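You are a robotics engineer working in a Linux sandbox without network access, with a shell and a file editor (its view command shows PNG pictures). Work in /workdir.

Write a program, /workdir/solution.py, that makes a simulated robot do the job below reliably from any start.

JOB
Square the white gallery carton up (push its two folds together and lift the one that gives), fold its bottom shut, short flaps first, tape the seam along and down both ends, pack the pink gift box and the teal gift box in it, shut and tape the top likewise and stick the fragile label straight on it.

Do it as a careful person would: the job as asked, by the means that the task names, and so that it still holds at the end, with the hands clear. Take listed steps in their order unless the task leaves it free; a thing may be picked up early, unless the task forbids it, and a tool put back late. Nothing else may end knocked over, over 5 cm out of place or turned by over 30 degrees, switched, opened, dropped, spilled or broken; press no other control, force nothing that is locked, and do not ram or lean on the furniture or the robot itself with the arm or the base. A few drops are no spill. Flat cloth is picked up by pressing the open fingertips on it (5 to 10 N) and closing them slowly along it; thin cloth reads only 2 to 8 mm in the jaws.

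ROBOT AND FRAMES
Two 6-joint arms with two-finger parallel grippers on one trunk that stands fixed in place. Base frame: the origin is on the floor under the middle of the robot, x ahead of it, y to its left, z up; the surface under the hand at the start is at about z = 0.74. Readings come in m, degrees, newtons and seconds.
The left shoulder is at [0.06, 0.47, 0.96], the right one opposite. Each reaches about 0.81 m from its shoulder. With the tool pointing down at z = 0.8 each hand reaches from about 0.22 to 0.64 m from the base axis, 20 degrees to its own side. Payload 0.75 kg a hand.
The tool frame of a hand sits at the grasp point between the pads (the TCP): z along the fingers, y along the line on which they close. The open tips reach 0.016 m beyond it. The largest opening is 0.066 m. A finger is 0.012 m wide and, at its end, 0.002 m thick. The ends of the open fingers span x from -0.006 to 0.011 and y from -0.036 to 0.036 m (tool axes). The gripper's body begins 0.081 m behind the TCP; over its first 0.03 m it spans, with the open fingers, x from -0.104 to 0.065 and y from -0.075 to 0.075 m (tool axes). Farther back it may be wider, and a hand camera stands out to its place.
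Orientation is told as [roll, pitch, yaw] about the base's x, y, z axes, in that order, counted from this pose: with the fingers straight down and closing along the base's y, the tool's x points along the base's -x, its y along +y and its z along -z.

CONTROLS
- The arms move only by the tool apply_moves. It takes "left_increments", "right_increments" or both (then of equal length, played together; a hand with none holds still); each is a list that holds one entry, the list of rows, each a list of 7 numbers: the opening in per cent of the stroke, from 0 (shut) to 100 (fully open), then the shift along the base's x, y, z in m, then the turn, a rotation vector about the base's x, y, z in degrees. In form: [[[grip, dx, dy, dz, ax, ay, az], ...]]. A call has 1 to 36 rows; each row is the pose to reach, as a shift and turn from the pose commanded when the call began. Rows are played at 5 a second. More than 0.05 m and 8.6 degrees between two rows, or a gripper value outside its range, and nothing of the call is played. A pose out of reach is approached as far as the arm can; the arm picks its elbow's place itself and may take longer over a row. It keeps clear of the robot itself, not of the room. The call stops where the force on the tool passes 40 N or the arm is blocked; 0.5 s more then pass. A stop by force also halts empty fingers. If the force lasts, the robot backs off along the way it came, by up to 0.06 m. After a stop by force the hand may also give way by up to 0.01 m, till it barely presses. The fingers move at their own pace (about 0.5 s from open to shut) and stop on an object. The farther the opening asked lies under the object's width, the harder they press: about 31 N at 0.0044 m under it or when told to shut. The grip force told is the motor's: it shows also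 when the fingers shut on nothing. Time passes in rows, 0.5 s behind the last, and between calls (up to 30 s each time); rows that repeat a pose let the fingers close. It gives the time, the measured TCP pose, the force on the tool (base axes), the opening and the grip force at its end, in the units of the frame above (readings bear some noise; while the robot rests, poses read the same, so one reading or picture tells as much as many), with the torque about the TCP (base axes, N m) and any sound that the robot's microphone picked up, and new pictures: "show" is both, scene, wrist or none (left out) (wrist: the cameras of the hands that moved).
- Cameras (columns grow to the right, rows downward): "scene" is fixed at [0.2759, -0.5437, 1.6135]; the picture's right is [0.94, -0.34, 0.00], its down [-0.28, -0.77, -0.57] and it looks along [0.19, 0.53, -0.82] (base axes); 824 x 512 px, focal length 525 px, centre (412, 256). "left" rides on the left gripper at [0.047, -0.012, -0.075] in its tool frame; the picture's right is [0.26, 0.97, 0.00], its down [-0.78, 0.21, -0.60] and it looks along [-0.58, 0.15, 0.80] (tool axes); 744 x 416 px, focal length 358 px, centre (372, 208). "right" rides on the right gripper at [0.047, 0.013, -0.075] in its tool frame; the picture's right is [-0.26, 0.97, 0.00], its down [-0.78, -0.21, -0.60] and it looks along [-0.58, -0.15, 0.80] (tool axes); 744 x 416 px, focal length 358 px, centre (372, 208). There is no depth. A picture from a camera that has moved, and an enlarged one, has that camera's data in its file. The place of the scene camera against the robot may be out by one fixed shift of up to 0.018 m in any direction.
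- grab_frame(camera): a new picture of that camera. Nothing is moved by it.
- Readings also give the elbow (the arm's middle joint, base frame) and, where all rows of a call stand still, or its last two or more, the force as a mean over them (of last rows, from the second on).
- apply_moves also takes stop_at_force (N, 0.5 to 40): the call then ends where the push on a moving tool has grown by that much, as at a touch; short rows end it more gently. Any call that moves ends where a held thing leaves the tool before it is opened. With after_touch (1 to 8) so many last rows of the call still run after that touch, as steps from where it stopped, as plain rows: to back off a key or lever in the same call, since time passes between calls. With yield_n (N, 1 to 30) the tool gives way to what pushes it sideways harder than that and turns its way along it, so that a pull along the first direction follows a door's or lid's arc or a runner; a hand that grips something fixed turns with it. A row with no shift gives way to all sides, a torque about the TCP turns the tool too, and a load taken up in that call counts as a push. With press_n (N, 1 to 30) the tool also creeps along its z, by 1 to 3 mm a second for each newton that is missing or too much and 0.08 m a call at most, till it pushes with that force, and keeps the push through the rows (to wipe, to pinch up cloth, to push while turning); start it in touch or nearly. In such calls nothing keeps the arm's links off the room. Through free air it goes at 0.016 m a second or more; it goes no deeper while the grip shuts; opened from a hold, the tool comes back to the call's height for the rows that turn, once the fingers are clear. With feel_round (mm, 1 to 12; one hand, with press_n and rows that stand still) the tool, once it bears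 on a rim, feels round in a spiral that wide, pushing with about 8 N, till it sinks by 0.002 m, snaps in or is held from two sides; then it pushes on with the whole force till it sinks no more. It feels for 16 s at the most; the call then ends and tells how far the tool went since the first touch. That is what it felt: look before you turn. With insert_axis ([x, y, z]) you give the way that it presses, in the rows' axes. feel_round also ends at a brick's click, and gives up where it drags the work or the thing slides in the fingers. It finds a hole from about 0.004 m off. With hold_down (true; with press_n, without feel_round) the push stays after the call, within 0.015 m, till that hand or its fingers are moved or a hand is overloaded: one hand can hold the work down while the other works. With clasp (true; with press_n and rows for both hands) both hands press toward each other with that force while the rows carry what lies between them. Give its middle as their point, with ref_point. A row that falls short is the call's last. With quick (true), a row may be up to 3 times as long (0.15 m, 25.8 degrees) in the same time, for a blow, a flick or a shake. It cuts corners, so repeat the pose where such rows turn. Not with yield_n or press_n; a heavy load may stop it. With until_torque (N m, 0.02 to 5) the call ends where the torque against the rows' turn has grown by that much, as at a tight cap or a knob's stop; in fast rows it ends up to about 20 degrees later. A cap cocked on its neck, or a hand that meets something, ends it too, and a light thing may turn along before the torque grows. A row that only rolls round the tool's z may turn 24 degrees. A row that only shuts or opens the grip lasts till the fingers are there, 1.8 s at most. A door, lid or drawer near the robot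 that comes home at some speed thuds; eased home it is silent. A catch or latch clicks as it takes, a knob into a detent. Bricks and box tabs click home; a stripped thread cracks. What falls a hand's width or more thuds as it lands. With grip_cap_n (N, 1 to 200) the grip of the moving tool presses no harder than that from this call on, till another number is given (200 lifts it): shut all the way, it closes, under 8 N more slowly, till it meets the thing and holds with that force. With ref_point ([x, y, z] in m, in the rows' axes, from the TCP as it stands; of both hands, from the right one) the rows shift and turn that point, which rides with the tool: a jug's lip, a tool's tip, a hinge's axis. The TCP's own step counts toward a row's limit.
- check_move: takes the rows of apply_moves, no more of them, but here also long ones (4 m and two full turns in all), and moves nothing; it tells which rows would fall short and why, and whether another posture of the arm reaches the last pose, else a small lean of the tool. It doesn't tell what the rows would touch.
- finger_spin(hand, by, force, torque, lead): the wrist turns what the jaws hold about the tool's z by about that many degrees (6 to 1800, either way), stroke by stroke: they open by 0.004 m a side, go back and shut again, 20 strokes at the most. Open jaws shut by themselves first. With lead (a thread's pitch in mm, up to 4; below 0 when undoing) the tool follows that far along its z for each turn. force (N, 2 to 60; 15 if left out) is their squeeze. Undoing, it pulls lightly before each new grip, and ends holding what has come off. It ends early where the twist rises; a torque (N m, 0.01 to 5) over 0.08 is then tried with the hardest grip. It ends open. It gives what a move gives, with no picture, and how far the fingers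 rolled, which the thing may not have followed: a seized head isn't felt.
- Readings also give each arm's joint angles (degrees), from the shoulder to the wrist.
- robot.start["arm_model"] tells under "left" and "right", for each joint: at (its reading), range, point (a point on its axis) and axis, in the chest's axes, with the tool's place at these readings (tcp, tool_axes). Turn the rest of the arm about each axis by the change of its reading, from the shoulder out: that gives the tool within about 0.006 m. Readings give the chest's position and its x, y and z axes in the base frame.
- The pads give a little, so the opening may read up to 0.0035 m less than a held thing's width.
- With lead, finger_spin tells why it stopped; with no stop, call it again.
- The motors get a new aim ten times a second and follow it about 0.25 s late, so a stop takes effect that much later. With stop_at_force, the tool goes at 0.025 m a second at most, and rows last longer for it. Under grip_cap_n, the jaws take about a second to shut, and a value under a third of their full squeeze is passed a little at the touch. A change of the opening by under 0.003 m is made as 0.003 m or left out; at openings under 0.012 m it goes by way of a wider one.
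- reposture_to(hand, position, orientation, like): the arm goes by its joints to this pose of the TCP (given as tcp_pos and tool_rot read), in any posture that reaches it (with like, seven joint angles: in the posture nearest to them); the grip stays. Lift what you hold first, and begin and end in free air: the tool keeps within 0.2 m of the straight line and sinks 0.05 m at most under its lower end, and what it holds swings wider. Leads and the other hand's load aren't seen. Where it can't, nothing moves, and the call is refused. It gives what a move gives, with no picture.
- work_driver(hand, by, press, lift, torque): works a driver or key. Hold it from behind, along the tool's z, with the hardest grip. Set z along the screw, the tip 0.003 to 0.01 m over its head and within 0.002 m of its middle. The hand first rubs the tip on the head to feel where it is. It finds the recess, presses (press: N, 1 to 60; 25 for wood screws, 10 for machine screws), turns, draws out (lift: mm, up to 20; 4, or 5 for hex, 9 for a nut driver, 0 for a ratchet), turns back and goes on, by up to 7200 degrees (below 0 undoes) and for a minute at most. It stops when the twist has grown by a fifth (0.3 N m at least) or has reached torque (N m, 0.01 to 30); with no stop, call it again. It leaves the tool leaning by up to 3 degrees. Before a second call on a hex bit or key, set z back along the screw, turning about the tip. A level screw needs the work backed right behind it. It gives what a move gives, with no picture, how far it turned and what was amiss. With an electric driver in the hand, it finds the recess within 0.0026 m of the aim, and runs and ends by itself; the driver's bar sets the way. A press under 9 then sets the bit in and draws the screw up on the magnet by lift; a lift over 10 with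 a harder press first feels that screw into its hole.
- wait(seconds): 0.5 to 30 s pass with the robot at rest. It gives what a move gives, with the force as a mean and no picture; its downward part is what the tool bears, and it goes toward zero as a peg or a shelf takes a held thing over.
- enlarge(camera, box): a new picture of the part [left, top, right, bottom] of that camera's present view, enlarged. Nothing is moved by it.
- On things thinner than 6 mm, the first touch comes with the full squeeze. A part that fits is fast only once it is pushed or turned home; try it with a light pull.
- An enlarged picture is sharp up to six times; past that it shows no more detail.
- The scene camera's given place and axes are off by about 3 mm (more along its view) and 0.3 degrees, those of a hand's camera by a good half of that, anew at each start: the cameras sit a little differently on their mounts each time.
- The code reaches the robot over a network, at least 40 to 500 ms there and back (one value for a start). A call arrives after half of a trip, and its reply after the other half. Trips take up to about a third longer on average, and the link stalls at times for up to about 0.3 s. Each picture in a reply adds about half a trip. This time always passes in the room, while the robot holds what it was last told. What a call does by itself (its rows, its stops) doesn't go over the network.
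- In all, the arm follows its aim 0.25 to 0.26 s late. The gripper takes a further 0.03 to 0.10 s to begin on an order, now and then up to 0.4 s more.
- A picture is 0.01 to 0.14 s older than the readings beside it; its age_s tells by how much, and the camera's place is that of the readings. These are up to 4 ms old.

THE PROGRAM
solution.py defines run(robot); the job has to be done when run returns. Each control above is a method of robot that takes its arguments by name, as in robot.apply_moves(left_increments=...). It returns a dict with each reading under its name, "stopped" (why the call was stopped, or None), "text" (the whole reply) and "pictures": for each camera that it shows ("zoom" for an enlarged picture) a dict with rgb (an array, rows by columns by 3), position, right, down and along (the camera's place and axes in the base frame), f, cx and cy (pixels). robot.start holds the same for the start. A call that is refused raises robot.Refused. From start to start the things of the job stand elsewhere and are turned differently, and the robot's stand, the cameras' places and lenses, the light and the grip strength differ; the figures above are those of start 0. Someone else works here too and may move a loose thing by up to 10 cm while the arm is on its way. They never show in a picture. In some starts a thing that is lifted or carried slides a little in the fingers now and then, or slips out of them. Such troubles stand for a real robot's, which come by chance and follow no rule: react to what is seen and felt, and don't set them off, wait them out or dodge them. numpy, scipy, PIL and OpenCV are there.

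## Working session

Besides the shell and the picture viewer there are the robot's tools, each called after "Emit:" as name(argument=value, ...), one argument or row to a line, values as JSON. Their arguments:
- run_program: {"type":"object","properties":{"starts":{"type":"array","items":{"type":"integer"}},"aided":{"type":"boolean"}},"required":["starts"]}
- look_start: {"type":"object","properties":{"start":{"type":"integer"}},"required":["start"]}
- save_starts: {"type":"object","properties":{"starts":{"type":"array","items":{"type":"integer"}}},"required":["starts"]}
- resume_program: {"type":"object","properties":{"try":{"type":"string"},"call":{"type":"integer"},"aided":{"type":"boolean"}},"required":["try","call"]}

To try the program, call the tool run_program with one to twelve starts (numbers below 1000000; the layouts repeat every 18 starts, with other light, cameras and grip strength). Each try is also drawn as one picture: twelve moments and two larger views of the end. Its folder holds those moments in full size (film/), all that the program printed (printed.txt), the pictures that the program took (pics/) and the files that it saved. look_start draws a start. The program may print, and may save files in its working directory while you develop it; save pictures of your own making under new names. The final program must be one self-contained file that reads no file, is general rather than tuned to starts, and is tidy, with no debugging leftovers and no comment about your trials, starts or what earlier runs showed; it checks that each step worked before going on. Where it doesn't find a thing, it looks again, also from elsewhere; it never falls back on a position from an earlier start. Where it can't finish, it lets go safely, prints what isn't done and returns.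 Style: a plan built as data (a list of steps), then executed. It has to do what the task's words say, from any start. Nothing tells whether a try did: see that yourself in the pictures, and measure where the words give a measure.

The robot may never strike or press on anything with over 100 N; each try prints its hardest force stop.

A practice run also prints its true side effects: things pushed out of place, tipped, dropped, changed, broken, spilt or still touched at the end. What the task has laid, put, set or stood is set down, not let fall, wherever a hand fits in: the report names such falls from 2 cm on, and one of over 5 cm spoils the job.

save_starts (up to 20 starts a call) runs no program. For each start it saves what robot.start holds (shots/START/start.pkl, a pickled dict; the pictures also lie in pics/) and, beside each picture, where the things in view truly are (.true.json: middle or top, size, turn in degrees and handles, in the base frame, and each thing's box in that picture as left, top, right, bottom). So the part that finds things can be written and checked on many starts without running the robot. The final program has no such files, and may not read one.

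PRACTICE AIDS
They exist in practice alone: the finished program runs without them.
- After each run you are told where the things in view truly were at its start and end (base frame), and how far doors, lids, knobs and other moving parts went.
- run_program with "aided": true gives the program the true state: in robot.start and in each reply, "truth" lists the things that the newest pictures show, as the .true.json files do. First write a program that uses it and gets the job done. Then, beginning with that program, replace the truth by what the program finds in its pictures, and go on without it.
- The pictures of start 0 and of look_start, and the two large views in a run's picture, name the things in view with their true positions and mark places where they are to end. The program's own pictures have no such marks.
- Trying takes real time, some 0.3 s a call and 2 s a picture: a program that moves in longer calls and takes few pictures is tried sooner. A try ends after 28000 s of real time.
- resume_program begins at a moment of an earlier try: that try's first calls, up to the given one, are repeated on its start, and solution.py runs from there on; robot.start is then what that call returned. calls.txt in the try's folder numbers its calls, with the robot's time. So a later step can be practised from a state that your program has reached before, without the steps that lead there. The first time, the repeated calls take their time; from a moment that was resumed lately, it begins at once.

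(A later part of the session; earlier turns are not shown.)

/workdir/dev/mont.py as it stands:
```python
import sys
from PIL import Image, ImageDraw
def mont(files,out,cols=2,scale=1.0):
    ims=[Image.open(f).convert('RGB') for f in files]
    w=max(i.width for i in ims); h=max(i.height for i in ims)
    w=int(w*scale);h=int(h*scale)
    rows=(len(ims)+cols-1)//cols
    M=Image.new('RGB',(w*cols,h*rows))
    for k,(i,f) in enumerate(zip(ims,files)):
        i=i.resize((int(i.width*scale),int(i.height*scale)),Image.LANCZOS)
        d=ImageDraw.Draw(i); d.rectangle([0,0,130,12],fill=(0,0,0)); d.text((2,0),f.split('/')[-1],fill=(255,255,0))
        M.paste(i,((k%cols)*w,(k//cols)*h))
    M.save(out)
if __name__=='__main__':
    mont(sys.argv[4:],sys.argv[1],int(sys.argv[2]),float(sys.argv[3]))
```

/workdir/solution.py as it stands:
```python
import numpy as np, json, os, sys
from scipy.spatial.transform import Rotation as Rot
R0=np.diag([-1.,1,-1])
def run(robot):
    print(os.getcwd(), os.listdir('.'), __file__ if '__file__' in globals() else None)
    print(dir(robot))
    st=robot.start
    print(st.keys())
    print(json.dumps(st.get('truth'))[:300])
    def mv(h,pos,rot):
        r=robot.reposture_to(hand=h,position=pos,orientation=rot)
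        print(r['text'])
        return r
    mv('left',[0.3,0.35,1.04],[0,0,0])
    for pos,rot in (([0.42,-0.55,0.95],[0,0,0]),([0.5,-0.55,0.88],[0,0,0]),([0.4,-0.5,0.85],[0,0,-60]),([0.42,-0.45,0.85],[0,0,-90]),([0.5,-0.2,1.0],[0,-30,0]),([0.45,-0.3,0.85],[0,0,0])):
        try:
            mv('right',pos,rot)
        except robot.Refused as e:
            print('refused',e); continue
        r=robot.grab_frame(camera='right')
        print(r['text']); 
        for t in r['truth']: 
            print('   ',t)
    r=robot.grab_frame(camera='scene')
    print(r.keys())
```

View /workdir/pics/m.png

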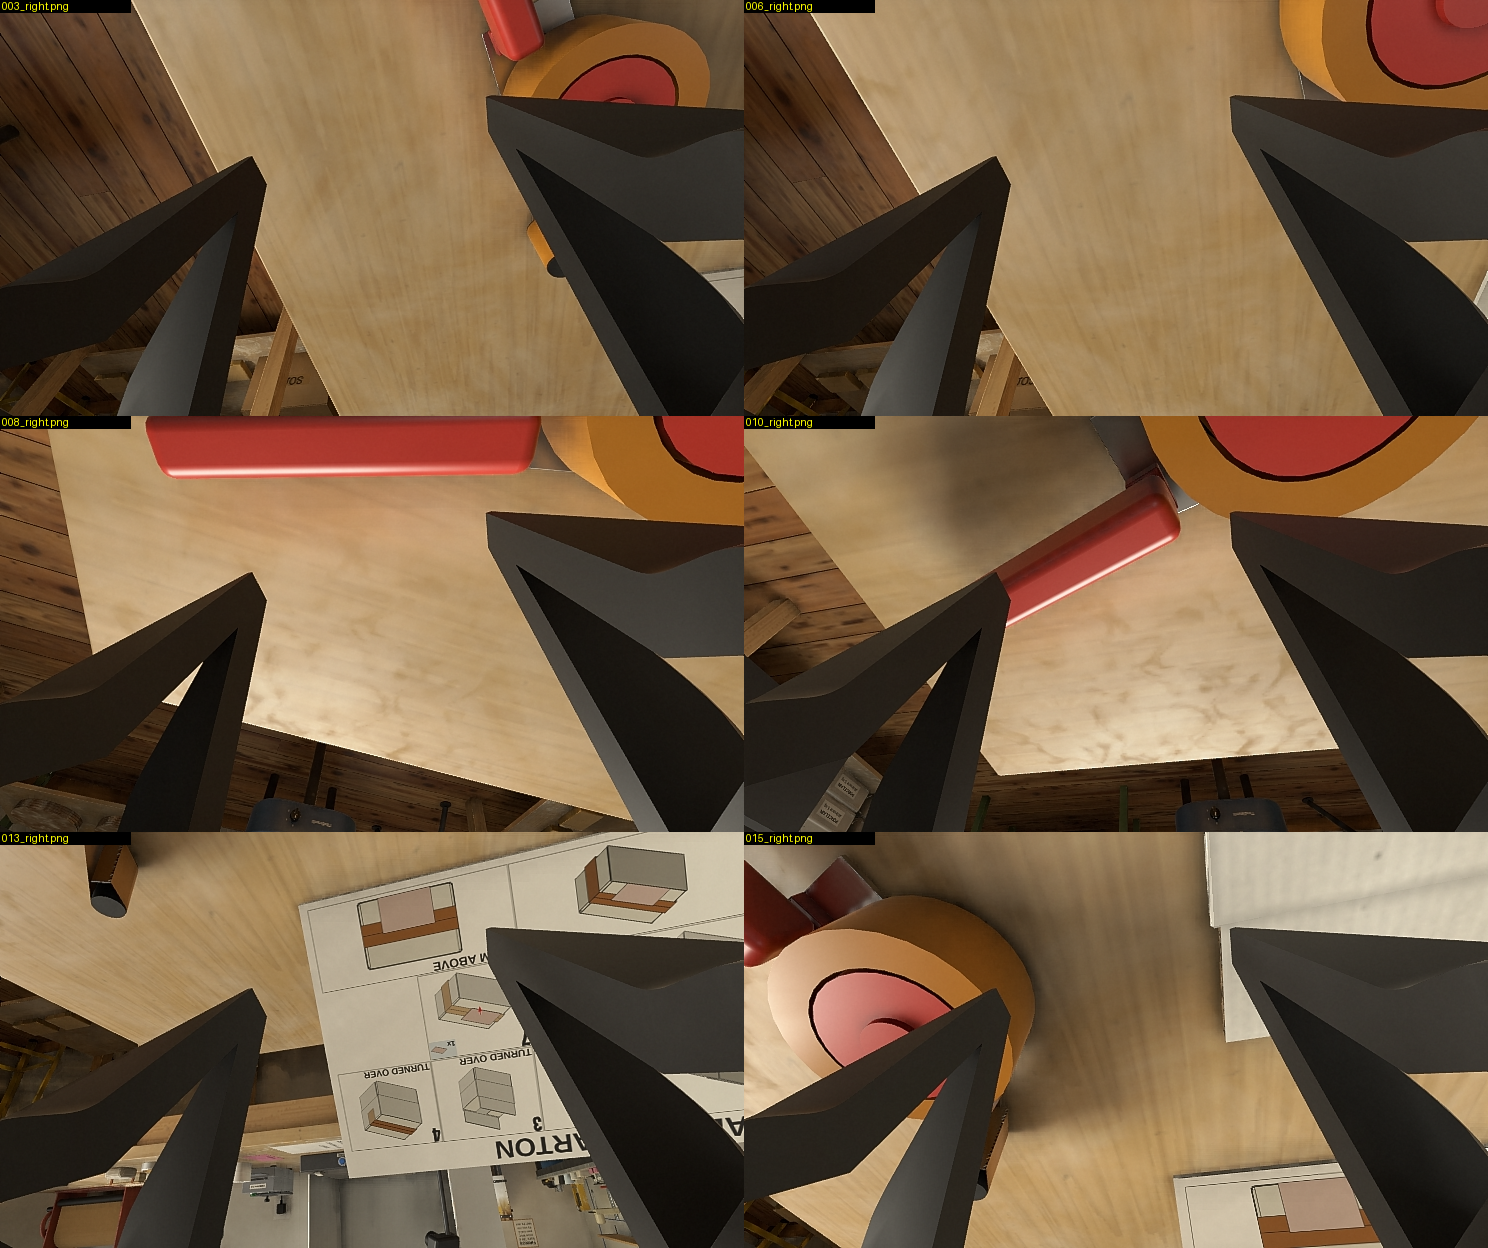

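```bash
cd /workdir; python3 - <<'E'
import pickle,numpy as np
for s in range(18):
    d=pickle.load(open(f'shots/{s}/start.pkl','rb'))
    m=d['arm_model']
    p=d['pictures']
    from scipy.spatial.transform import Rotation as Rot
    out=[]
    for h in ('left','right'):
        R=Rot.from_euler('xyz',d[h+'_tool_rot'],degrees=True).as_matrix()@np.diag([-1,1,-1.])
        c=p[h]
        out.append((np.round(R.T@(c['position']-np.array(d[h+'_tcp_pos'])),4).tolist(),np.round(R.T@c['along'],3).tolist(),c['f'],c['rgb'].shape[:2]))
    print(s,m['left']['point'][1],m['right']['point'][1],d['chest position'],d['left_tcp_pos'],d['right_tcp_pos'],d['left_tool_rot'],d['right_tool_rot'])
    print('    ',out, p['scene']['position'],p['scene']['f'],p['scene']['rgb'].shape)
E
```

```text
0 [0.06, 0.47, 0.0] [0.06, -0.47, 0.0] [0.0, 0.0001, 0.96] [0.3152, 0.1619, 1.0371] [0.3329, -0.1206, 1.0404] [0.5, 0.3, -0.1] [-0.5, 0.4, 0.1]
     [([0.0461, -0.0127, -0.0746], [-0.575, 0.152, 0.804], 358.4, (416, 744)), ([0.0471, 0.0128, -0.0755], [-0.575, -0.154, 0.804], 358.4, (416, 744))] [ 0.2759 -0.5437  1.6135] 524.9 (512, 824, 3)
1 [0.06, 0.47, 0.0] [0.06, -0.47, 0.0] [-0.0001, 0.0, 0.9601] [0.2772, 0.0876, 1.0713] [0.3586, -0.2144, 0.9858] [0.6, 0.3, 0.0] [-0.5, 0.5, 0.1]
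     [([0.0479, -0.0127, -0.0747], [-0.578, 0.152, 0.802], 358.4, (416, 744)), ([0.0471, 0.0121, -0.0753], [-0.578, -0.152, 0.802], 358.4, (416, 744))] [ 0.2481 -0.9443  1.8011] 703.4 (512, 824, 3)
2 [0.06, 0.47, 0.0] [0.06, -0.47, 0.0] [-0.0001, 0.0, 0.9602] [0.3224, 0.7225, 1.0501] [0.3349, -0.1143, 1.0356] [-1.5, 1.6, 0.1] [-0.6, 0.5, 0.1]
     [([0.0469, -0.0127, -0.0749], [-0.578, 0.15, 0.802], 358.4, (416, 744)), ([0.0468, 0.0126, -0.0753], [-0.577, -0.155, 0.802], 358.4, (416, 744))] [0.0759 0.7593 1.7062] 486.3 (512, 824, 3)
3 [0.06, 0.47, 0.0] [0.06, -0.47, 0.0] [0.0001, 0.0, 0.96] [0.4024, 0.2785, 1.0559] [0.3523, -0.0304, 0.9804] [0.3, 0.5, 0.0] [-0.5, 0.5, 0.3]
     [([0.0475, -0.0131, -0.0745], [-0.577, 0.153, 0.802], 358.4, (416, 744)), ([0.0469, 0.0124, -0.0757], [-0.578, -0.153, 0.802], 358.4, (416, 744))] [ 0.27   -0.6957  1.4023] 587.0 (512, 824, 3)
4 [0.06, 0.47, 0.0] [0.06, -0.47, 0.0] [-0.0001, 0.0001, 0.96] [0.3144, 0.1636, 1.0426] [0.2827, -0.0652, 1.0477] [0.5, 0.4, 0.0] [-0.5, 0.4, 0.1]
     [([0.0467, -0.0132, -0.0745], [-0.576, 0.153, 0.803], 358.4, (416, 744)), ([0.0468, 0.013, -0.0756], [-0.575, -0.153, 0.803], 358.4, (416, 744))] [ 0.2264 -0.6172  1.5479] 552.0 (512, 824, 3)
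5 [0.06, 0.47, 0.0] [0.06, -0.47, 0.0] [0.0001, 0.0, 0.96] [0.2681, 0.1105, 1.073] [0.2689, -0.1084, 1.065] [0.6, 0.3, -0.1] [-0.7, 0.3, 0.1]
     [([0.0465, -0.0127, -0.0747], [-0.576, 0.152, 0.803], 358.4, (416, 744)), ([0.0469, 0.0131, -0.0755], [-0.575, -0.152, 0.804], 358.4, (416, 744))] [0.1492 0.6072 1.3686] 703.4 (512, 824, 3)
6 [0.06, 0.47, 0.0] [0.06, -0.47, 0.0] [-0.0, 0.0001, 0.9599] [0.392, 0.2898, 1.0702] [0.2838, -0.0605, 1.072] [0.4, 0.5, 0.0] [-0.5, 0.3, 0.1]
     [([0.0467, -0.0121, -0.0748], [-0.576, 0.151, 0.803], 358.4, (416, 744)), ([0.0474, 0.0125, -0.0756], [-0.576, -0.154, 0.803], 358.4, (416, 744))] [ 0.3258 -0.4906  1.5866] 534.1 (512, 824, 3)
7 [0.06, 0.47, 0.0] [0.06, -0.47, 0.0] [0.0, 0.0001, 0.9599] [0.3913, 0.3574, 1.0679] [0.3535, -0.0226, 1.0222] [0.3, 0.6, 0.0] [-0.8, 0.5, 0.1]
     [([0.0468, -0.0129, -0.0747], [-0.575, 0.152, 0.804], 358.4, (416, 744)), ([0.0469, 0.0125, -0.0756], [-0.576, -0.152, 0.803], 358.4, (416, 744))] [-0.0464  0.4266  1.603 ] 577.7 (512, 824, 3)
8 [0.06, 0.47, 0.0] [0.06, -0.47, 0.0] [-0.0, 0.0002, 0.9601] [0.4412, 0.3013, 1.014] [0.3533, -0.0283, 1.0268] [0.2, 0.7, -0.1] [-0.7, 0.5, 0.1]
     [([0.047, -0.0132, -0.0747], [-0.577, 0.152, 0.802], 358.4, (416, 744)), ([0.0468, 0.0126, -0.0755], [-0.577, -0.154, 0.802], 358.4, (416, 744))] [0.1575 0.5618 1.584 ] 655.9 (512, 824, 3)
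9 [0.06, 0.47, 0.0] [0.06, -0.47, 0.0] [0.0001, 0.0, 0.9599] [0.3349, 0.1147, 1.0073] [0.3951, -0.1357, 0.9725] [0.6, 0.4, -0.1] [-0.6, 0.6, 0.1]
     [([0.0475, -0.0117, -0.0744], [-0.575, 0.152, 0.804], 358.4, (416, 744)), ([0.0476, 0.0124, -0.0753], [-0.576, -0.154, 0.803], 358.4, (416, 744))] [ 0.3202 -0.7739  1.4051] 572.6 (512, 824, 3)
10 [0.06, 0.47, 0.0] [0.06, -0.47, 0.0] [0.0, -0.0001, 0.9601] [0.2603, 0.129, 1.0804] [0.3335, -0.1183, 1.0239] [0.7, 0.4, -0.1] [-0.5, 0.3, 0.0]
     [([0.0462, -0.0127, -0.0745], [-0.577, 0.154, 0.803], 358.4, (416, 744)), ([0.0472, 0.0128, -0.0755], [-0.576, -0.152, 0.803], 358.4, (416, 744))] [0.2024 0.5914 1.4863] 657.2 (512, 824, 3)
11 [0.06, 0.47, 0.0] [0.06, -0.47, 0.0] [-0.0001, 0.0001, 0.9601] [0.3736, 0.1877, 1.0266] [0.3496, -0.0566, 1.0359] [0.5, 0.5, 0.0] [-0.7, 0.5, 0.1]
     [([0.0477, -0.0125, -0.0749], [-0.576, 0.151, 0.803], 358.4, (416, 744)), ([0.0469, 0.0125, -0.0756], [-0.576, -0.153, 0.803], 358.4, (416, 744))] [ 0.2026 -0.619   1.5225] 550.7 (512, 824, 3)
12 [0.06, 0.47, 0.0] [0.06, -0.47, 0.0] [0.0001, 0.0, 0.96] [0.3241, 0.1436, 1.0304] [0.3358, -0.1132, 1.0426] [0.5, 0.4, 0.0] [-0.6, 0.4, 0.1]
     [([0.0472, -0.0129, -0.0749], [-0.576, 0.152, 0.803], 358.4, (416, 744)), ([0.047, 0.0124, -0.0754], [-0.577, -0.154, 0.802], 358.4, (416, 744))] [ 0.3139 -0.6163  1.5863] 544.2 (512, 824, 3)
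13 [0.06, 0.47, 0.0] [0.06, -0.47, 0.0] [0.0, -0.0001, 0.96] [0.2818, 0.07, 1.066] [0.3168, -0.1589, 1.077] [0.7, 0.4, 0.0] [-0.4, 0.4, 0.1]
     [([0.047, -0.0134, -0.0745], [-0.578, 0.152, 0.802], 358.4, (416, 744)), ([0.0468, 0.0127, -0.0755], [-0.577, -0.153, 0.802], 358.4, (416, 744))] [ 0.3555 -0.7842  1.5033] 575.6 (512, 824, 3)
14 [0.06, 0.47, 0.0] [0.06, -0.47, 0.0] [-0.0001, 0.0001, 0.96] [0.3206, 0.1519, 1.0267] [0.3239, -0.1433, 1.0475] [0.6, 0.4, 0.0] [-0.6, 0.4, 0.1]
     [([0.0474, -0.0117, -0.0744], [-0.578, 0.151, 0.802], 358.4, (416, 744)), ([0.0475, 0.0128, -0.0756], [-0.577, -0.154, 0.802], 358.4, (416, 744))] [ 0.3798 -0.6059  1.5972] 540.4 (512, 824, 3)
15 [0.06, 0.47, 0.0] [0.06, -0.47, 0.0] [-0.0001, 0.0001, 0.9603] [0.3744, 0.1878, 1.0196] [0.3383, -0.104, 0.9869] [0.5, 0.5, 0.0] [-0.6, 0.4, 0.1]
     [([0.0467, -0.0127, -0.0745], [-0.578, 0.153, 0.801], 358.4, (416, 744)), ([0.0471, 0.013, -0.0753], [-0.577, -0.152, 0.802], 358.4, (416, 744))] [ 0.093  -0.7421  1.3881] 588.5 (512, 824, 3)
16 [0.06, 0.47, 0.0] [0.06, -0.47, 0.0] [-0.0001, 0.0001, 0.9602] [0.4459, 0.3254, 1.0121] [0.3499, -0.0464, 0.9932] [0.2, 0.7, -0.1] [-0.6, 0.7, 0.2]
     [([0.0474, -0.012, -0.0744], [-0.577, 0.152, 0.803], 358.4, (416, 744)), ([0.0474, 0.0123, -0.0757], [-0.576, -0.154, 0.803], 358.4, (416, 744))] [0.0875 0.4748 1.6275] 611.5 (512, 824, 3)
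17 [0.06, 0.47, 0.0] [0.06, -0.47, 0.0] [0.0, -0.0, 0.9599] [0.3646, 0.2045, 1.0133] [0.3417, -0.0908, 1.0312] [0.5, 0.6, 0.0] [-0.6, 0.6, 0.0]
     [([0.0471, -0.013, -0.0748], [-0.577, 0.152, 0.803], 358.4, (416, 744)), ([0.047, 0.0122, -0.075], [-0.577, -0.152, 0.802], 358.4, (416, 744))] [ 0.313  -0.7544  1.3742] 588.0 (512, 824, 3)
```

```bash
cd /workdir; cat > dev/kin.py <<'E'
import numpy as np
from scipy.spatial.transform import Rotation as Rot
R0=np.diag([-1.,1,-1])
def rx(a): return Rot.from_euler('x',a,degrees=True).as_matrix()
def ry(a): return Rot.from_euler('y',a,degrees=True).as_matrix()
def rz(a): return Rot.from_euler('z',a,degrees=True).as_matrix()
def rpy2R(r): return Rot.from_euler('xyz',r,degrees=True).as_matrix()@R0
def R2rpy(R): return Rot.from_matrix(R@R0.T).as_euler('xyz',degrees=True)
def unit(v):
    v=np.asarray(v,float); return v/np.linalg.norm(v)
CAM={'left':(np.array([0.047,-0.0127,-0.0747]),np.array([[0.256,0.967,0],[-0.776,0.206,-0.596],[-0.577,0.152,0.803]]).T),
     'right':(np.array([0.047,0.0127,-0.0755]),np.array([[-0.256,0.967,0],[-0.776,-0.206,-0.596],[-0.577,-0.153,0.803]]).T)}
for h in CAM: CAM[h]=(CAM[h][0],Rot.from_matrix(CAM[h][1]).as_matrix())
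SG={'left':-1,'right':1}
SH={'left':np.array([0.06,0.47,0.96]),'right':np.array([0.06,-0.47,0.96])}
def fk(h,q):
    s=SG[h]
    R=rz(s*q[0])@ry(q[1]); e=SH[h]+R@[0.06,0,0.3]
    R=R@ry(q[3]-90); w=e+R@[0.3,0,0]
    R=R@rx(s*q[4])@ry(q[5])@rx(s*q[6])
    T=R@np.array([[0,0,1],[0,1,0],[-1,0,0.]])
    return w+0.2*T[:,2],T,e,w
def ik(h,p,T,flip=False):
    s=SG[h]; w=np.asarray(p)-0.2*T[:,2]-SH[h]
    q0=np.degrees(np.arctan2(w[1],w[0])); r=np.hypot(w[0],w[1]); d=np.linalg.norm(w)
    a,b=np.hypot(.06,.3),.3
    if d>a+b: return None
    A=np.degrees(np.arccos((a*a+d*d-b*b)/(2*a*d))); B=np.degrees(np.arccos((a*a+b*b-d*d)/(2*a*b)))
    q1=np.degrees(np.arctan2(r,w[2]))-A-11.31; q3=180-B+11.31
    M=(rz(q0)@ry(q1+q3-90)).T@T@np.array([[0,0,1],[0,1,0],[-1,0,0.]]).T
    e=Rot.from_matrix(M).as_euler('XYX',degrees=True)
    if flip: e=np.array([(e[0]+360)%360-180,-e[1],(e[2]+360)%360-180])
    return np.array([s*q0,q1,0,q3,s*e[0],e[1],s*e[2]])
def look_pose(h,cam,target,down):
    z=unit(np.subtract(target,cam)); x=unit(np.cross(down,z)); y=np.cross(z,x)
    T=np.c_[x,y,z]@CAM[h][1].T
    return np.asarray(cam)-T@CAM[h][0],T
E
python3 - <<'E'
import sys; sys.path.insert(0,'/workdir/dev')
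from kin import *
import pickle
for s in (0,2,7):
    d=pickle.load(open(f'/workdir/shots/{s}/start.pkl','rb'))
    for h in ('left','right'):
        q=d['arm_model'][h]['at']
        p,T,e,w=fk(h,q)
        print(h,np.round(p-d[h+'_tcp_pos'],4),np.round(R2rpy(T),1),d[h+'_tool_rot'],np.round(ik(h,p,T),1),q)
E
```

```text
left [ 0.0003 -0.0003 -0.0003] [ 0.5  0.4 -0.1] [0.5, 0.3, -0.1] [50.4  8.3  0.  83.8 -0.  88.4 50.2] [50.37, 8.33, 0.0, 83.84, -0.01, 88.43, 50.23]
right [ 0.0002  0.0003 -0.0005] [-0.5  0.5  0.1] [-0.5, 0.4, 0.1] [52.  17.3  0.  70.6  0.  92.9 51.8] [51.99, 17.27, 0.0, 70.58, 0.04, 92.86, 51.84]
left [ 0.0002  0.0004 -0.0002] [-1.5  1.6  0. ] [-1.5, 1.6, 0.1] [-43.9   2.4   0.   89.1  -0.   90.8 -43.9] [-43.91, 2.38, 0.0, 89.05, -0.02, 90.79, -43.86]
right [ 0.0002  0.0005 -0.0005] [-0.6  0.6  0.1] [-0.6, 0.5, 0.1] [52.3 18.7  0.  69.4  0.1 92.7 52.2] [52.28, 18.69, 0.0, 69.37, 0.09, 92.74, 52.16]
left [ 0.0003 -0.0001 -0.    ] [ 0.3  0.7 -0.1] [0.3, 0.6, 0.0] [18.8 -1.4  0.  90.1 -0.  92.  18.7] [18.8, -1.36, 0.0, 90.11, -0.05, 91.97, 18.72]
right [ 0.0001  0.0003 -0.0005] [-0.8  0.5  0.1] [-0.8, 0.5, 0.1] [ 56.7  44.1   0.   28.9   0.  108.   56.6] [56.73, 44.1, 0.0, 28.85, 0.03, 107.98, 56.62]
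```

```bash
cd /workdir; cat > dev/e1.py <<'E'
def run(robot):
    def look(h,cam,target,down,zoom=None):
        p,T=look_pose(h,cam,target,down)
        print('ik',ik(h,p,T))
        try:
            robot.reposture_to(hand=h,position=[float(x) for x in p],orientation=[float(x) for x in R2rpy(T)])
        except robot.Refused as e:
            print('refused',e); return
        r=robot.grab_frame(camera=h)
        for z in zoom or []:
            robot.enlarge(camera=h,box=z)
    robot.reposture_to(hand='left',position=[0.3,0.35,1.04],orientation=[0,0,0])
    r=robot.apply_moves(right_increments=[[[100,0,0,0.01,0,0,0]]])
    print(r['text']); print(r.keys())
    Z=[[200,0,550,200]]
    look('right',[0.40,-0.435,1.15],[0.58,-0.435,0.77],[1,0,0],Z)
    look('right',[0.50,-0.40,0.98],[0.62,-0.40,0.77],[1,0,0],Z)
    look('right',[0.55,-0.55,0.92],[0.56,-0.28,0.77],[0,1,0.5],Z)
    look('right',[0.55,-0.25,0.92],[0.56,-0.52,0.77],[0,-1,0.5],Z)
    look('right',[0.45,-0.55,0.92],[0.50,-0.28,0.77],[0,1,0.5],Z)
    look('right',[0.36,-0.12,1.15],[0.8,-0.12,0.98],[1,0,1],[[220,0,520,170],[220,100,520,270]])
    robot.reposture_to(hand='right',position=[0.3,-0.2,1.1],orientation=[0,0,0])
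    robot.enlarge(camera='scene',box=[490,90,690,214])
    robot.enlarge(camera='scene',box=[220,0,480,210])
E
cat dev/kin.py dev/e1.py > solution.py
```

```text
(no output)
```

Emit:
run_program(
  starts=[7],
)

```text
start 7: the program ran to its end; ended at 24 s after 24 calls; force stops 0; side effects: none; picture: runs/003_start7/film.png
truly, at the start (base frame, m): white gallery carton middle [0.42, -0.02, 0.742], turned -90.0 degrees; pink gift box middle [0.302, 0.265, 0.757], turned -81.0 degrees; white gallery carton inside top [0.375, -0.02, 0.813], turned -90.0 degrees; teal gift box middle [0.408, 0.231, 0.757], turned -88.0 degrees; fragile label middle [0.542, 0.253, 0.815], turned -86.0 degrees; white gallery carton left bottom flap middle [0.338, 0.01, 0.748], turned to 0.0 degrees (shut 90.0, open 0.0); white gallery carton front bottom flap middle [0.334, -0.02, 0.742], turned to 0.0 degrees (shut 90.0, open 0.0); white gallery carton left wall middle [0.42, 0.01, 0.748], turned to 2.0 degrees (shut 90.0, open 0.0); white gallery carton back bottom flap middle [0.334, -0.16, 0.751], turned to 0.0 degrees (shut 90.0, open 0.0); white gallery carton back wall middle [0.42, -0.16, 0.751], turned to 178.0 degrees (shut 90.0, open 0.0); white gallery carton left top flap middle [0.502, 0.01, 0.748], turned to 0.0 degrees (shut 90.0, open 0.0); white gallery carton front top flap middle [0.506, -0.02, 0.742], turned to 0.0 degrees (shut 90.0, open 0.0); white gallery carton back top flap middle [0.506, -0.16, 0.751], turned to 0.0 degrees (shut 90.0, open 0.0); label feeder middle [0.568, 0.254, 0.777], turned -86.0 degrees
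truly, at the end (base frame, m): white gallery carton middle [0.42, -0.02, 0.742], turned -90.0 degrees; pink gift box middle [0.302, 0.265, 0.757], turned -81.0 degrees; white gallery carton inside top [0.375, -0.02, 0.813], turned -90.0 degrees; teal gift box middle [0.408, 0.231, 0.757], turned -88.0 degrees; fragile label middle [0.542, 0.253, 0.815], turned -86.0 degrees; white gallery carton back bottom flap middle [0.334, -0.16, 0.751], turned to 0.0 degrees (shut 90.0, open 0.0); white gallery carton back wall middle [0.42, -0.16, 0.751], turned to 178.0 degrees (shut 90.0, open 0.0); label feeder middle [0.568, 0.254, 0.777], turned -86.0 degrees; white gallery carton front bottom flap middle [0.334, -0.02, 0.742], turned to 0.0 degrees (shut 90.0, open 0.0); white gallery carton back top flap middle [0.506, -0.16, 0.751], turned to 0.0 degrees (shut 90.0, open 0.0); white gallery carton left bottom flap middle [0.338, 0.01, 0.748], turned to 0.0 degrees (shut 90.0, open 0.0); white gallery carton left wall middle [0.42, 0.01, 0.748], turned to 2.0 degrees (shut 90.0, open 0.0); red tape gun middle [0.45, -0.435, 0.769], turned 20.0 degrees; white gallery carton front top flap middle [0.506, -0.02, 0.742], turned to 0.0 degrees (shut 90.0, open 0.0); white gallery carton left top flap middle [0.502, 0.01, 0.748], turned to 0.0 degrees (shut 90.0, open 0.0)
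truly, parts that move: white gallery carton left bottom flap turns from 90 (shut) to 0 (open) degrees: 0 at the start, 0 to 0 on the way, 0 at the end; white gallery carton front bottom flap turns from 90 (shut) to 0 (open) degrees: 0 at the start, 0 to 0 on the way, 0 at the end; white gallery carton left wall turns from 90 (shut) to 0 (open) degrees: 2 at the start, 2 to 2 on the way, 2 at the end; white gallery carton back bottom flap turns from 90 (shut) to 0 (open) degrees: 0 at the start, 0 to 0 on the way, 0 at the end; white gallery carton back wall turns from 90 (shut) to 0 (open) degrees: 178 at the start, 178 to 178 on the way, 178 at the end; white gallery carton left top flap turns from 90 (shut) to 0 (open) degrees: 0 at the start, 0 to 0 on the way, 0 at the end; white gallery carton front top flap turns from 90 (shut) to 0 (open) degrees: 0 at the start, 0 to 0 on the way, 0 at the end; white gallery carton back top flap turns from 90 (shut) to 0 (open) degrees: 0 at the start, 0 to 0 on the way, 0 at the end
time: 2.1
left_tcp_pos: [0.302, 0.35, 1.034]
left_tool_rot: [0.7, 1.2, 0.2]
left_ft_force: [9.1, -3.5, 3.6]
left_wrist_torque: [0.15, 0.17, -0.04]
left_gripper_width: 0.066
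left_gripper_force: 0.0
left_joint angles: [26.5, -15.6, 0.0, 111.6, -0.1, 85.5, 26.6]
left_elbow: [0.039, 0.48, 1.265]
right_tcp_pos: [0.353, -0.0235, 1.0353]
right_tool_rot: [-0.7, 0.4, 0.1]
right_ft_force: [-10.9, -16.3, -6.8]
right_wrist_torque: [0.23, -0.1, 0.04]
right_gripper_width: 0.066
right_gripper_force: 0.0
right_joint angles: [56.7, 46.1, 0.0, 22.4, 0.0, 112.3, 56.6]
right_elbow: [0.2011, -0.255, 1.125]
right joints allow a turn about the tool's z of: [110.0, -230.0]
chest position: [0.0, 0.0001, 0.9599]
chest axes: [[1.0, 0.0, 0.0], [0.0, 1.0, 0.0], [0.0, 0.0, 1.0]]
dict_keys(['stopped', 'text', 'time', 'left_tcp_pos', 'left_tool_rot', 'left_ft_force', 'left_wrist_torque', 'left_gripper_width', 'left_gripper_force', 'left_joint angles', 'left_elbow', 'right_tcp_pos', 'right_tool_rot', 'right_ft_force', 'right_wrist_torque', 'right_gripper_width', 'right_gripper_force', 'right_joint angles', 'right_elbow', "right joints allow a turn about the tool's z of", 'chest position', 'chest axes', 'pictures'])
ik [  4.82374773  10.58951837   0.          75.83065547   0.96924249
 104.80021753  -9.8658213 ]
ik [ 7.89410287 34.14153334  0.         70.69732471  0.94577065 81.96059378
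 -7.13877022]
ik [ -10.1454921    34.26597393    0.           79.46264762   25.9293443
   70.40115827 -124.13934425]
ik [ 25.0689415   42.8283806    0.          63.79410788 -23.10759521
  82.68205257 104.52496338]
ik [ -13.01669811   15.43139578    0.          111.83734912   33.21254249
   51.54025204 -135.73194563]
ik [ 51.85537449  17.99248393   0.          61.5467267  -25.22473373
  80.17163633  36.86799264]
```

```bash
cd /workdir; ls runs/003_start7/pics/*.png; python3 dev/mont.py pics/m.png 2 1 $(ls runs/003_start7/pics/*.png | sed -n '4,13p')
```

```text
runs/003_start7/pics/000_left.png
runs/003_start7/pics/000_right.png
runs/003_start7/pics/000_scene.png
runs/003_start7/pics/004_right.png
runs/003_start7/pics/005_zoom.png
runs/003_start7/pics/008_right.png
runs/003_start7/pics/009_zoom.png
runs/003_start7/pics/011_right.png
runs/003_start7/pics/012_zoom.png
runs/003_start7/pics/015_right.png
runs/003_start7/pics/016_zoom.png
runs/003_start7/pics/018_right.png
runs/003_start7/pics/019_zoom.png
runs/003_start7/pics/022_right.png
runs/003_start7/pics/023_zoom.png
runs/003_start7/pics/024_zoom.png
runs/003_start7/pics/026_zoom.png
runs/003_start7/pics/027_zoom.png
```

View /workdir/pics/m.png

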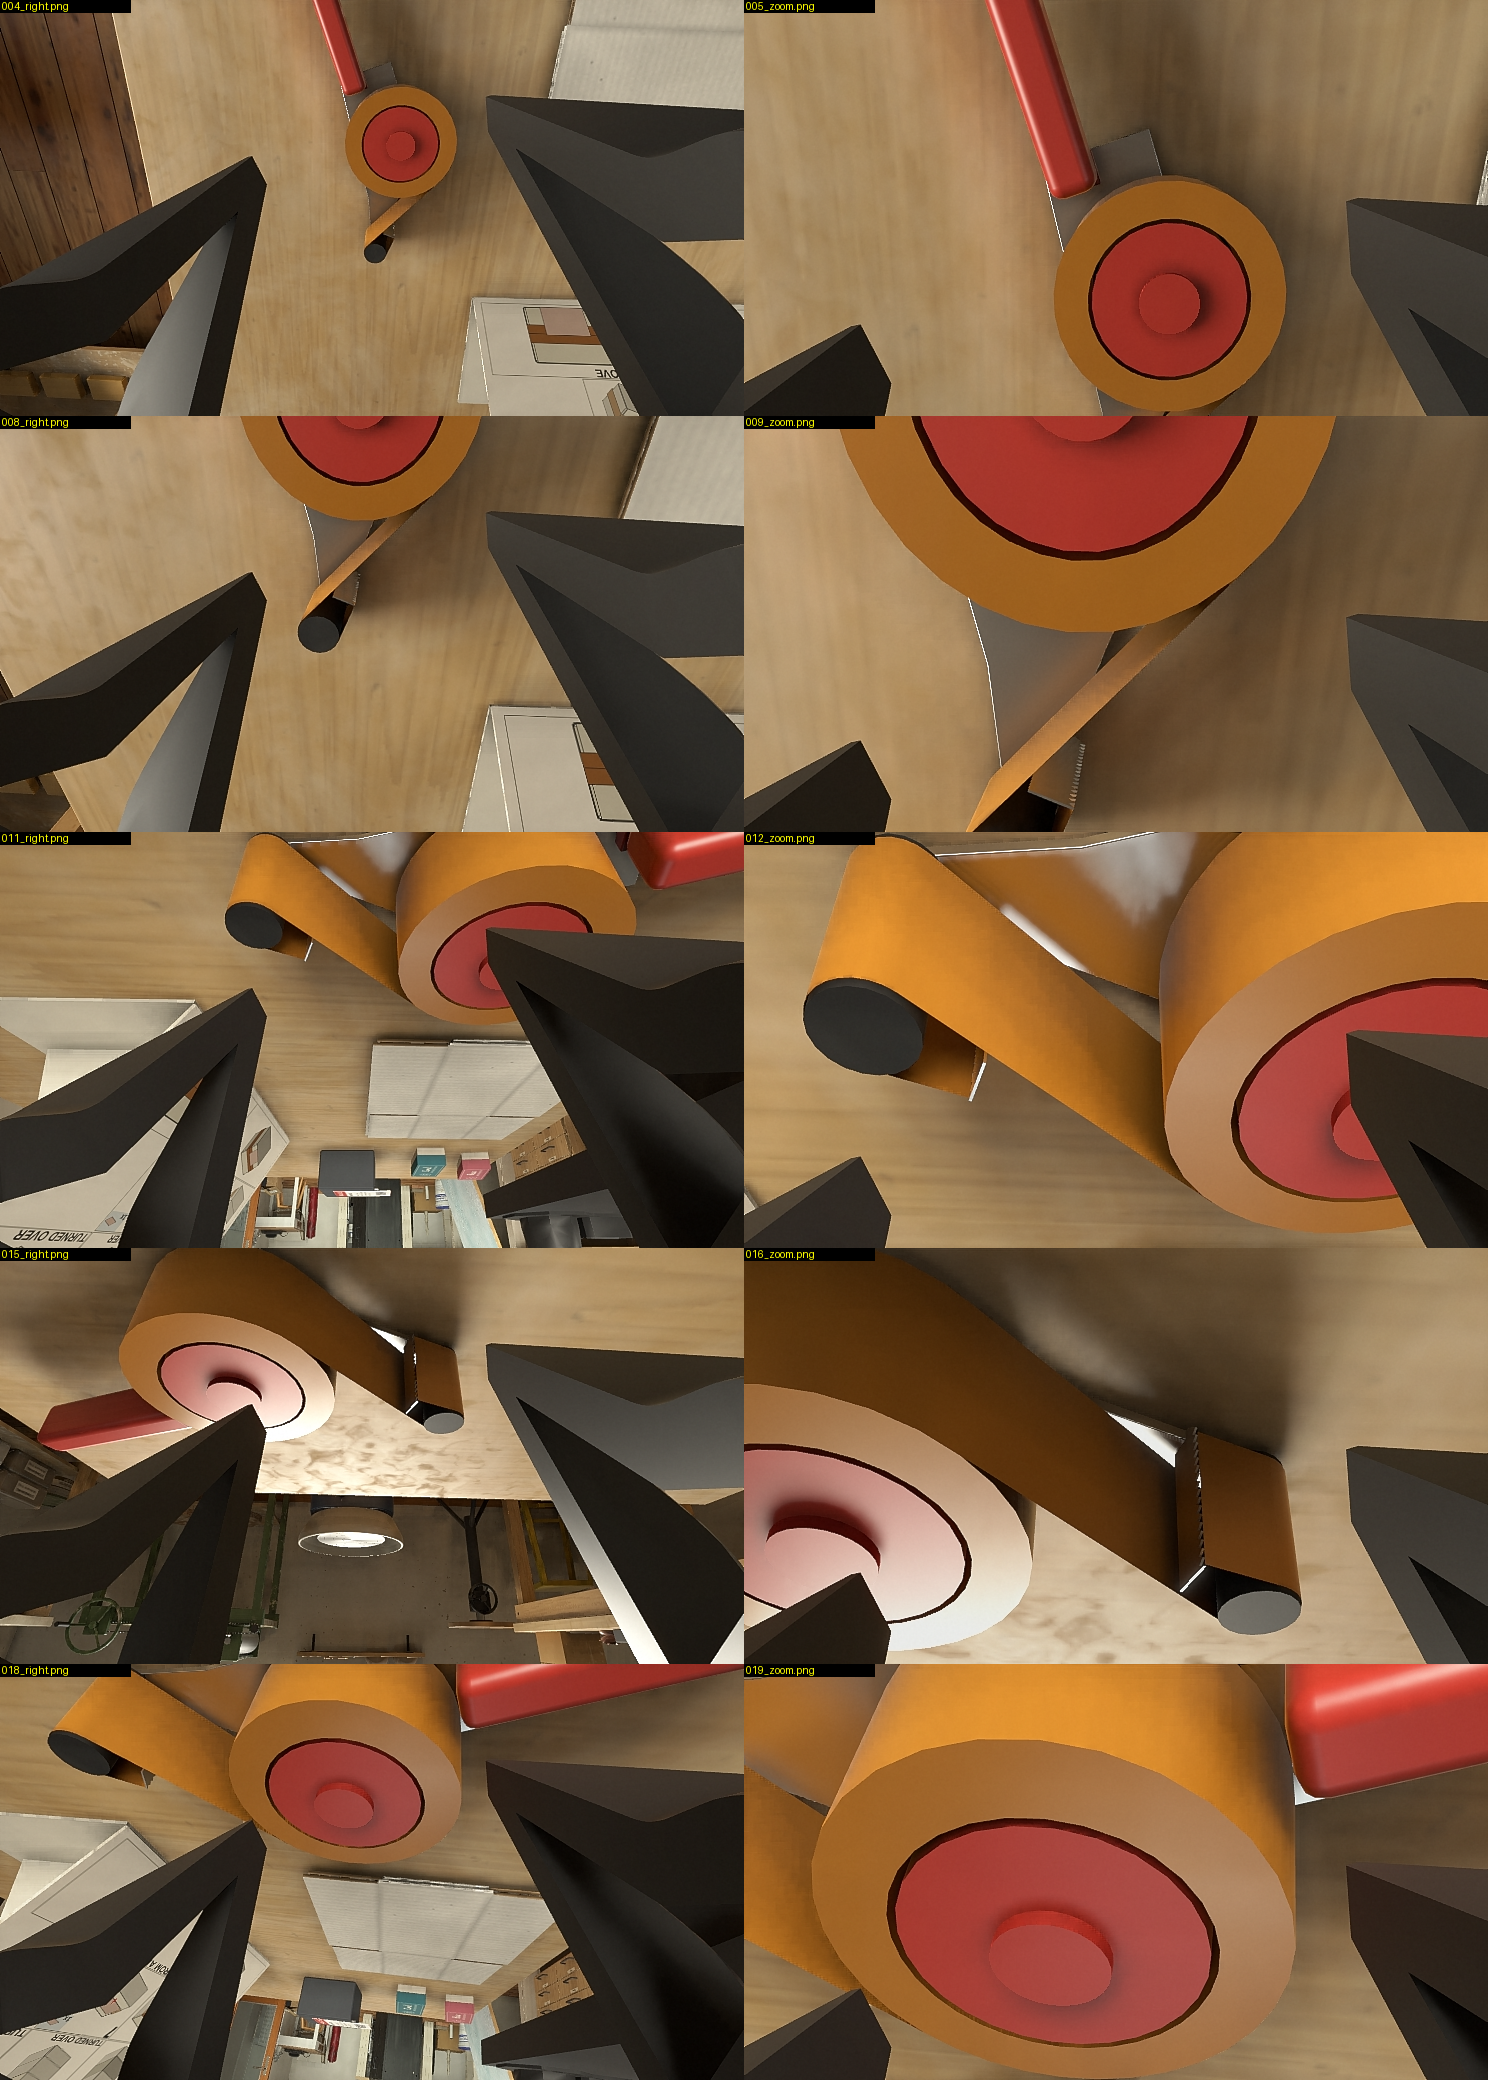

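```bash
cd /workdir; python3 -c "
from PIL import Image
for n in ('023','024'):
    Image.open(f'runs/003_start7/pics/{n}_zoom.png').rotate(180).save(f'pics/r{n}.png')
"; python3 dev/mont.py pics/m.png 2 1 pics/r023.png pics/r024.png runs/003_start7/pics/026_zoom.png runs/003_start7/pics/027_zoom.png
```

```text
(no output)
```

View /workdir/pics/m.png

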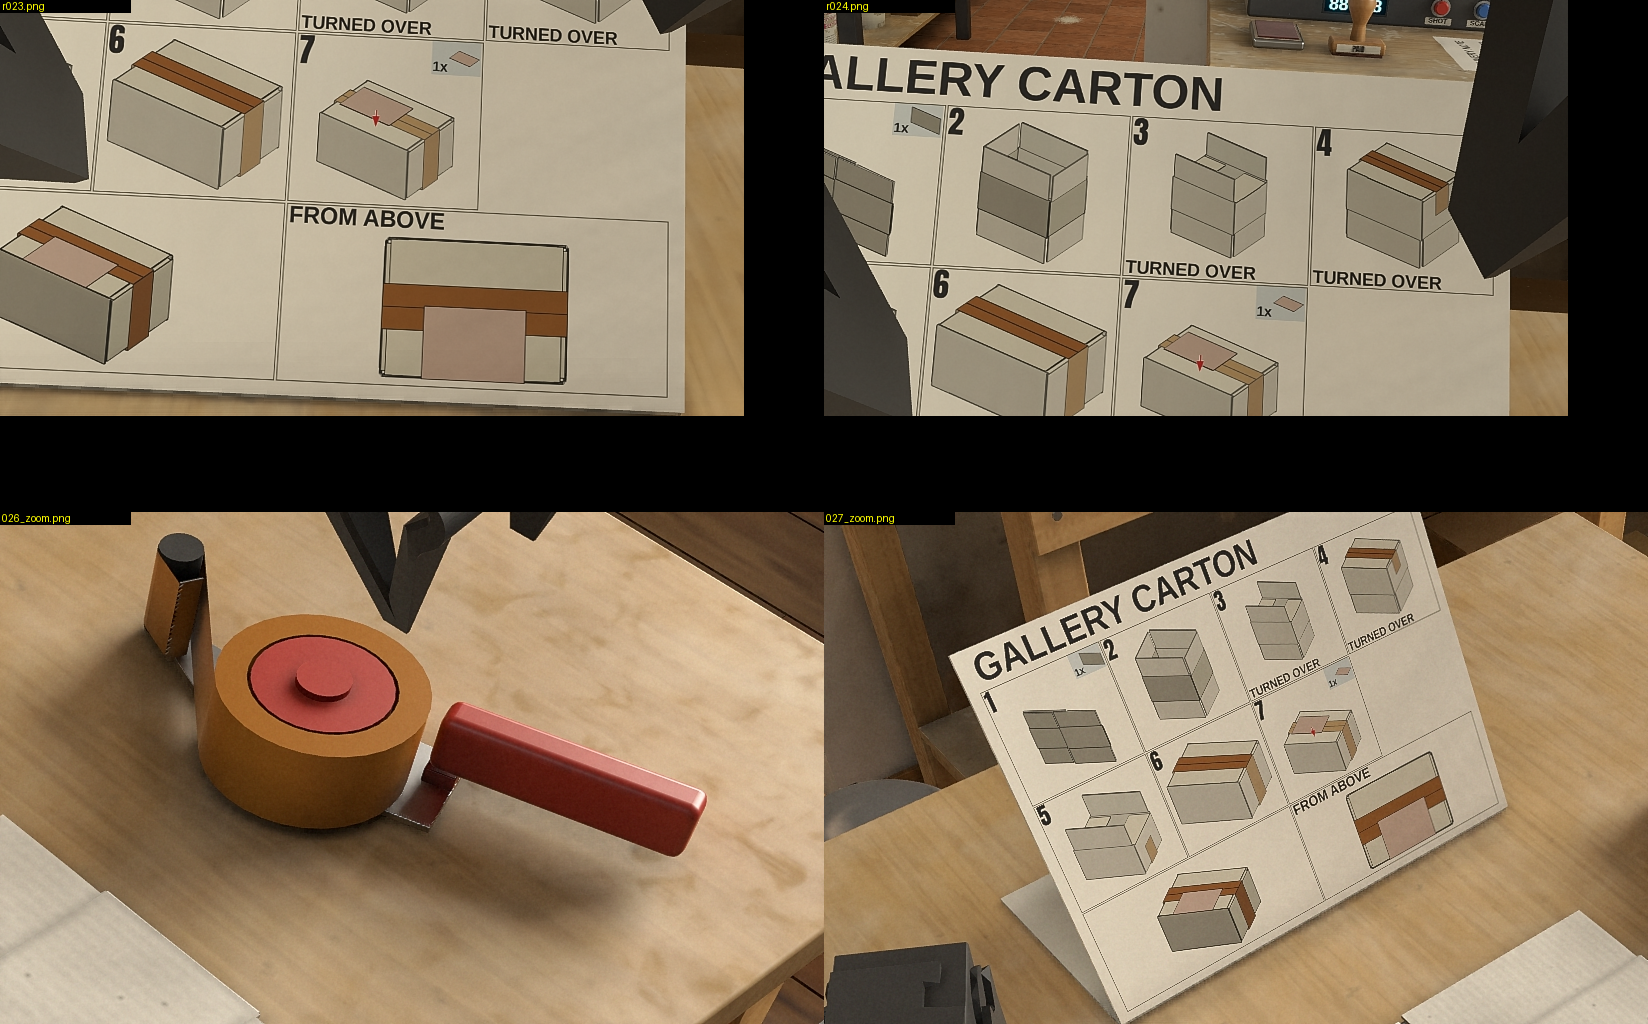

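```bash
cd /workdir
cat > dev/rig.py <<'E'
import pickle, os, json, glob
HANDS=('left','right')
def slerp(A,B,t): return Rot.from_rotvec(t*Rot.from_matrix(B@A.T).as_rotvec()).as_matrix()@A
def angle(A,B): return np.degrees(Rot.from_matrix(B@A.T).magnitude())
class Rig:
    def __init__(s,robot):
        s.robot=robot; s.r=robot.start; s.n=0; s.log=[]
        s.cmd={h:(s.pos(h),s.rot(h)) for h in HANDS}; s.grip={h:100. for h in HANDS}
        s.truth={}; s.note(robot.start); s.mem={}
        if os.path.exists('/workdir/dev/resume.txt'):
            t,n=open('/workdir/dev/resume.txt').read().split()
            if robot.start.get('time',1)>0:
                st=pickle.load(open(glob.glob(f'/workdir/runs/{t}*')[0]+f'/st/{n}.pkl','rb'))
                s.cmd,s.grip,s.mem,s.truth=st; s.n=int(n); s.note(robot.start)
    def note(s,r):
        for t in r.get('truth') or []: s.truth[t['name'].replace('white gallery ','')]=t
    def save(s):
        os.makedirs('st',exist_ok=True); pickle.dump((s.cmd,s.grip,s.mem,s.truth),open(f'st/{s.n}.pkl','wb'))
    def call(s,name,**k):
        s.save()
        r=getattr(s.robot,name)(**k); s.n+=1; s.note(r)
        if 'left_tcp_pos' in r: s.r=r
        return r
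    def pos(s,h): return np.array(s.r[h+'_tcp_pos'],float)
    def rot(s,h): return rpy2R(s.r[h+'_tool_rot'])
    def q(s,h): return np.array(s.r[h+'_joint angles'],float)
    def force(s,h): return np.array(s.r[h+'_ft_force'],float)
    def repose(s,h,p,T,like=None):
        k={} if like is None else {'like':[float(x) for x in like]}
        s.call('reposture_to',hand=h,position=[float(x) for x in p],orientation=[float(x) for x in R2rpy(T)],**k)
        s.cmd[h]=(np.array(p,float),T); s.save()
    def move(s,step=0.03,turn=7,hold=0,opts={},**paths):
        "paths: hand=[(p,T,grip)...]; None keeps"
        n=max(len(v) for v in paths.values()); rows={h:[] for h in paths}
        cur={h:(*s.cmd[h],s.grip[h]) for h in paths}
        for i in range(n):
            nxt={}
            for h,v in paths.items():
                w=tuple(v[min(i,len(v)-1)])+(None,None)
                nxt[h]=tuple(cur[h][j] if w[j] is None else (np.array(w[j],float) if j<2 else w[j]) for j in range(3))
            m=max(1,*[int(np.ceil(max(np.linalg.norm(nxt[h][0]-cur[h][0])/step,angle(cur[h][1],nxt[h][1])/turn)-1e-6)) for h in paths])
            for h in paths:
                a,b=cur[h],nxt[h]
                rows[h]+=[(a[0]+(b[0]-a[0])*t,slerp(a[1],b[1],t),a[2]+(b[2]-a[2])*t) for t in np.arange(1,m+1)/m]
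            cur=nxt
        for h in paths: rows[h]+=[rows[h][-1]]*hold
        N=len(next(iter(rows.values())))
        for i in range(0,N,36):
            k={}
            for h in paths:
                p0,T0=s.cmd[h]
                k[h+'_increments']=[[[float(g),*map(float,p-p0),*map(float,Rot.from_matrix(T@T0.T).as_rotvec(degrees=True))] for p,T,g in rows[h][i:i+36]]]
            r=s.call('apply_moves',**k,**opts)
            for h in paths:
                p,T,g=rows[h][i:i+36][-1]; s.cmd[h]=(p,T); s.grip[h]=g
            if r['stopped']:
                print('STOP',s.n,r['stopped'])
                for h in paths: s.cmd[h]=(s.pos(h),s.rot(h))
                s.save(); return r
            s.save()
        return r
    def pic(s,cam): return s.call('grab_frame',camera=cam)['pictures'][cam]
    def zoom(s,cam,box): return s.call('enlarge',camera=cam,box=[int(b) for b in box])['pictures']['zoom']
    def st(s,*hs):
        for h in hs or HANDS:
            print(f"[{s.n}] t={s.r['time']:.0f} {h[0]} p{np.round(s.pos(h),4)} e{np.round((s.pos(h)-s.cmd[h][0])*1000).astype(int)} a{angle(s.rot(h),s.cmd[h][1]):.1f} F{s.force(h)} w{s.r[h+'_gripper_width']} g{s.r[h+'_gripper_force']}")
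    def cs(s):
        t=s.truth; c=t.get('carton',{})
        ang={k.replace('carton ','').replace(' flap','').replace('bottom','b').replace('top','t'):v['now'] for k,v in t.items() if 'now' in v}
        print(f'[{s.n}] carton',c.get('centre'),c.get('yaw'),c.get('tilt'),' '.join(f'{k}={v:.0f}' for k,v in sorted(ang.items())))
def tool(z,y):
    z=unit(z); y=unit(np.asarray(y,float)-z*np.dot(y,z)); return np.c_[np.cross(y,z),y,z]
def proj(pic,P):
    d=np.asarray(P,float)-pic['position']; z=d@pic['along']
    return np.stack([pic['cx']+pic['f']*(d@pic['right'])/z,pic['cy']+pic['f']*(d@pic['down'])/z],-1)
E
cat > dev/e2.py <<'E'
def run(robot):
    g=Rig(robot)
    g.repose('left',[0.3,0.35,1.04],R0)
    h='right'
    g.move(right=[([0.40,-0.33,0.9],R0,0)]); g.st(h)
    g.move(right=[([0.30,-0.33,0.80],R0,0)]); g.st(h)
    for d in ([0.005,0,0],[0.005,0,0],[0.005,0,0],[-0.005,0,0],[-0.005,0,0],[-0.005,0,0],[0,0.005,0],[0,0.005,0],[0,0.005,0],[0,-0.005,0],[0,-0.005,0],[0,-0.005,0],[0,0,0.005],[0,0,0.005],[0,0,0.005],[0,0,-0.005],[0,0,-0.005],[0,0,-0.005]):
        g.move(right=[(g.cmd[h][0]+d,)]); g.st(h)
    r=g.call('wait',seconds=2); g.st(h)
    r=g.move(right=[([0.30,-0.33,0.73],R0,0)],step=0.004,opts=dict(stop_at_force=5)); g.st(h)
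    print(r['text'])
    r=g.move(right=[(g.cmd[h][0],)]); g.st(h)
    r=g.move(right=[(g.cmd[h][0]+[0,0,0.05],)]); g.st(h)
    r=g.call('check_move',right_increments=[[[0,0,0,0.01,0,0,0],[0,1,0,0,0,0,0]]]); print(r['text'])
    g.move(right=[([0.30,-0.33,0.80],R0,0)]); g.st(h)
    for z in np.arange(0.78,0.72,-0.005):
        g.move(right=[([0.30,-0.33,z],R0,0)]); g.st(h)
    g.move(right=[([0.30,-0.33,0.80],R0,0)]); g.st(h)
E
cat dev/kin.py dev/rig.py dev/e2.py > solution.py
```

```text
(no output)
```

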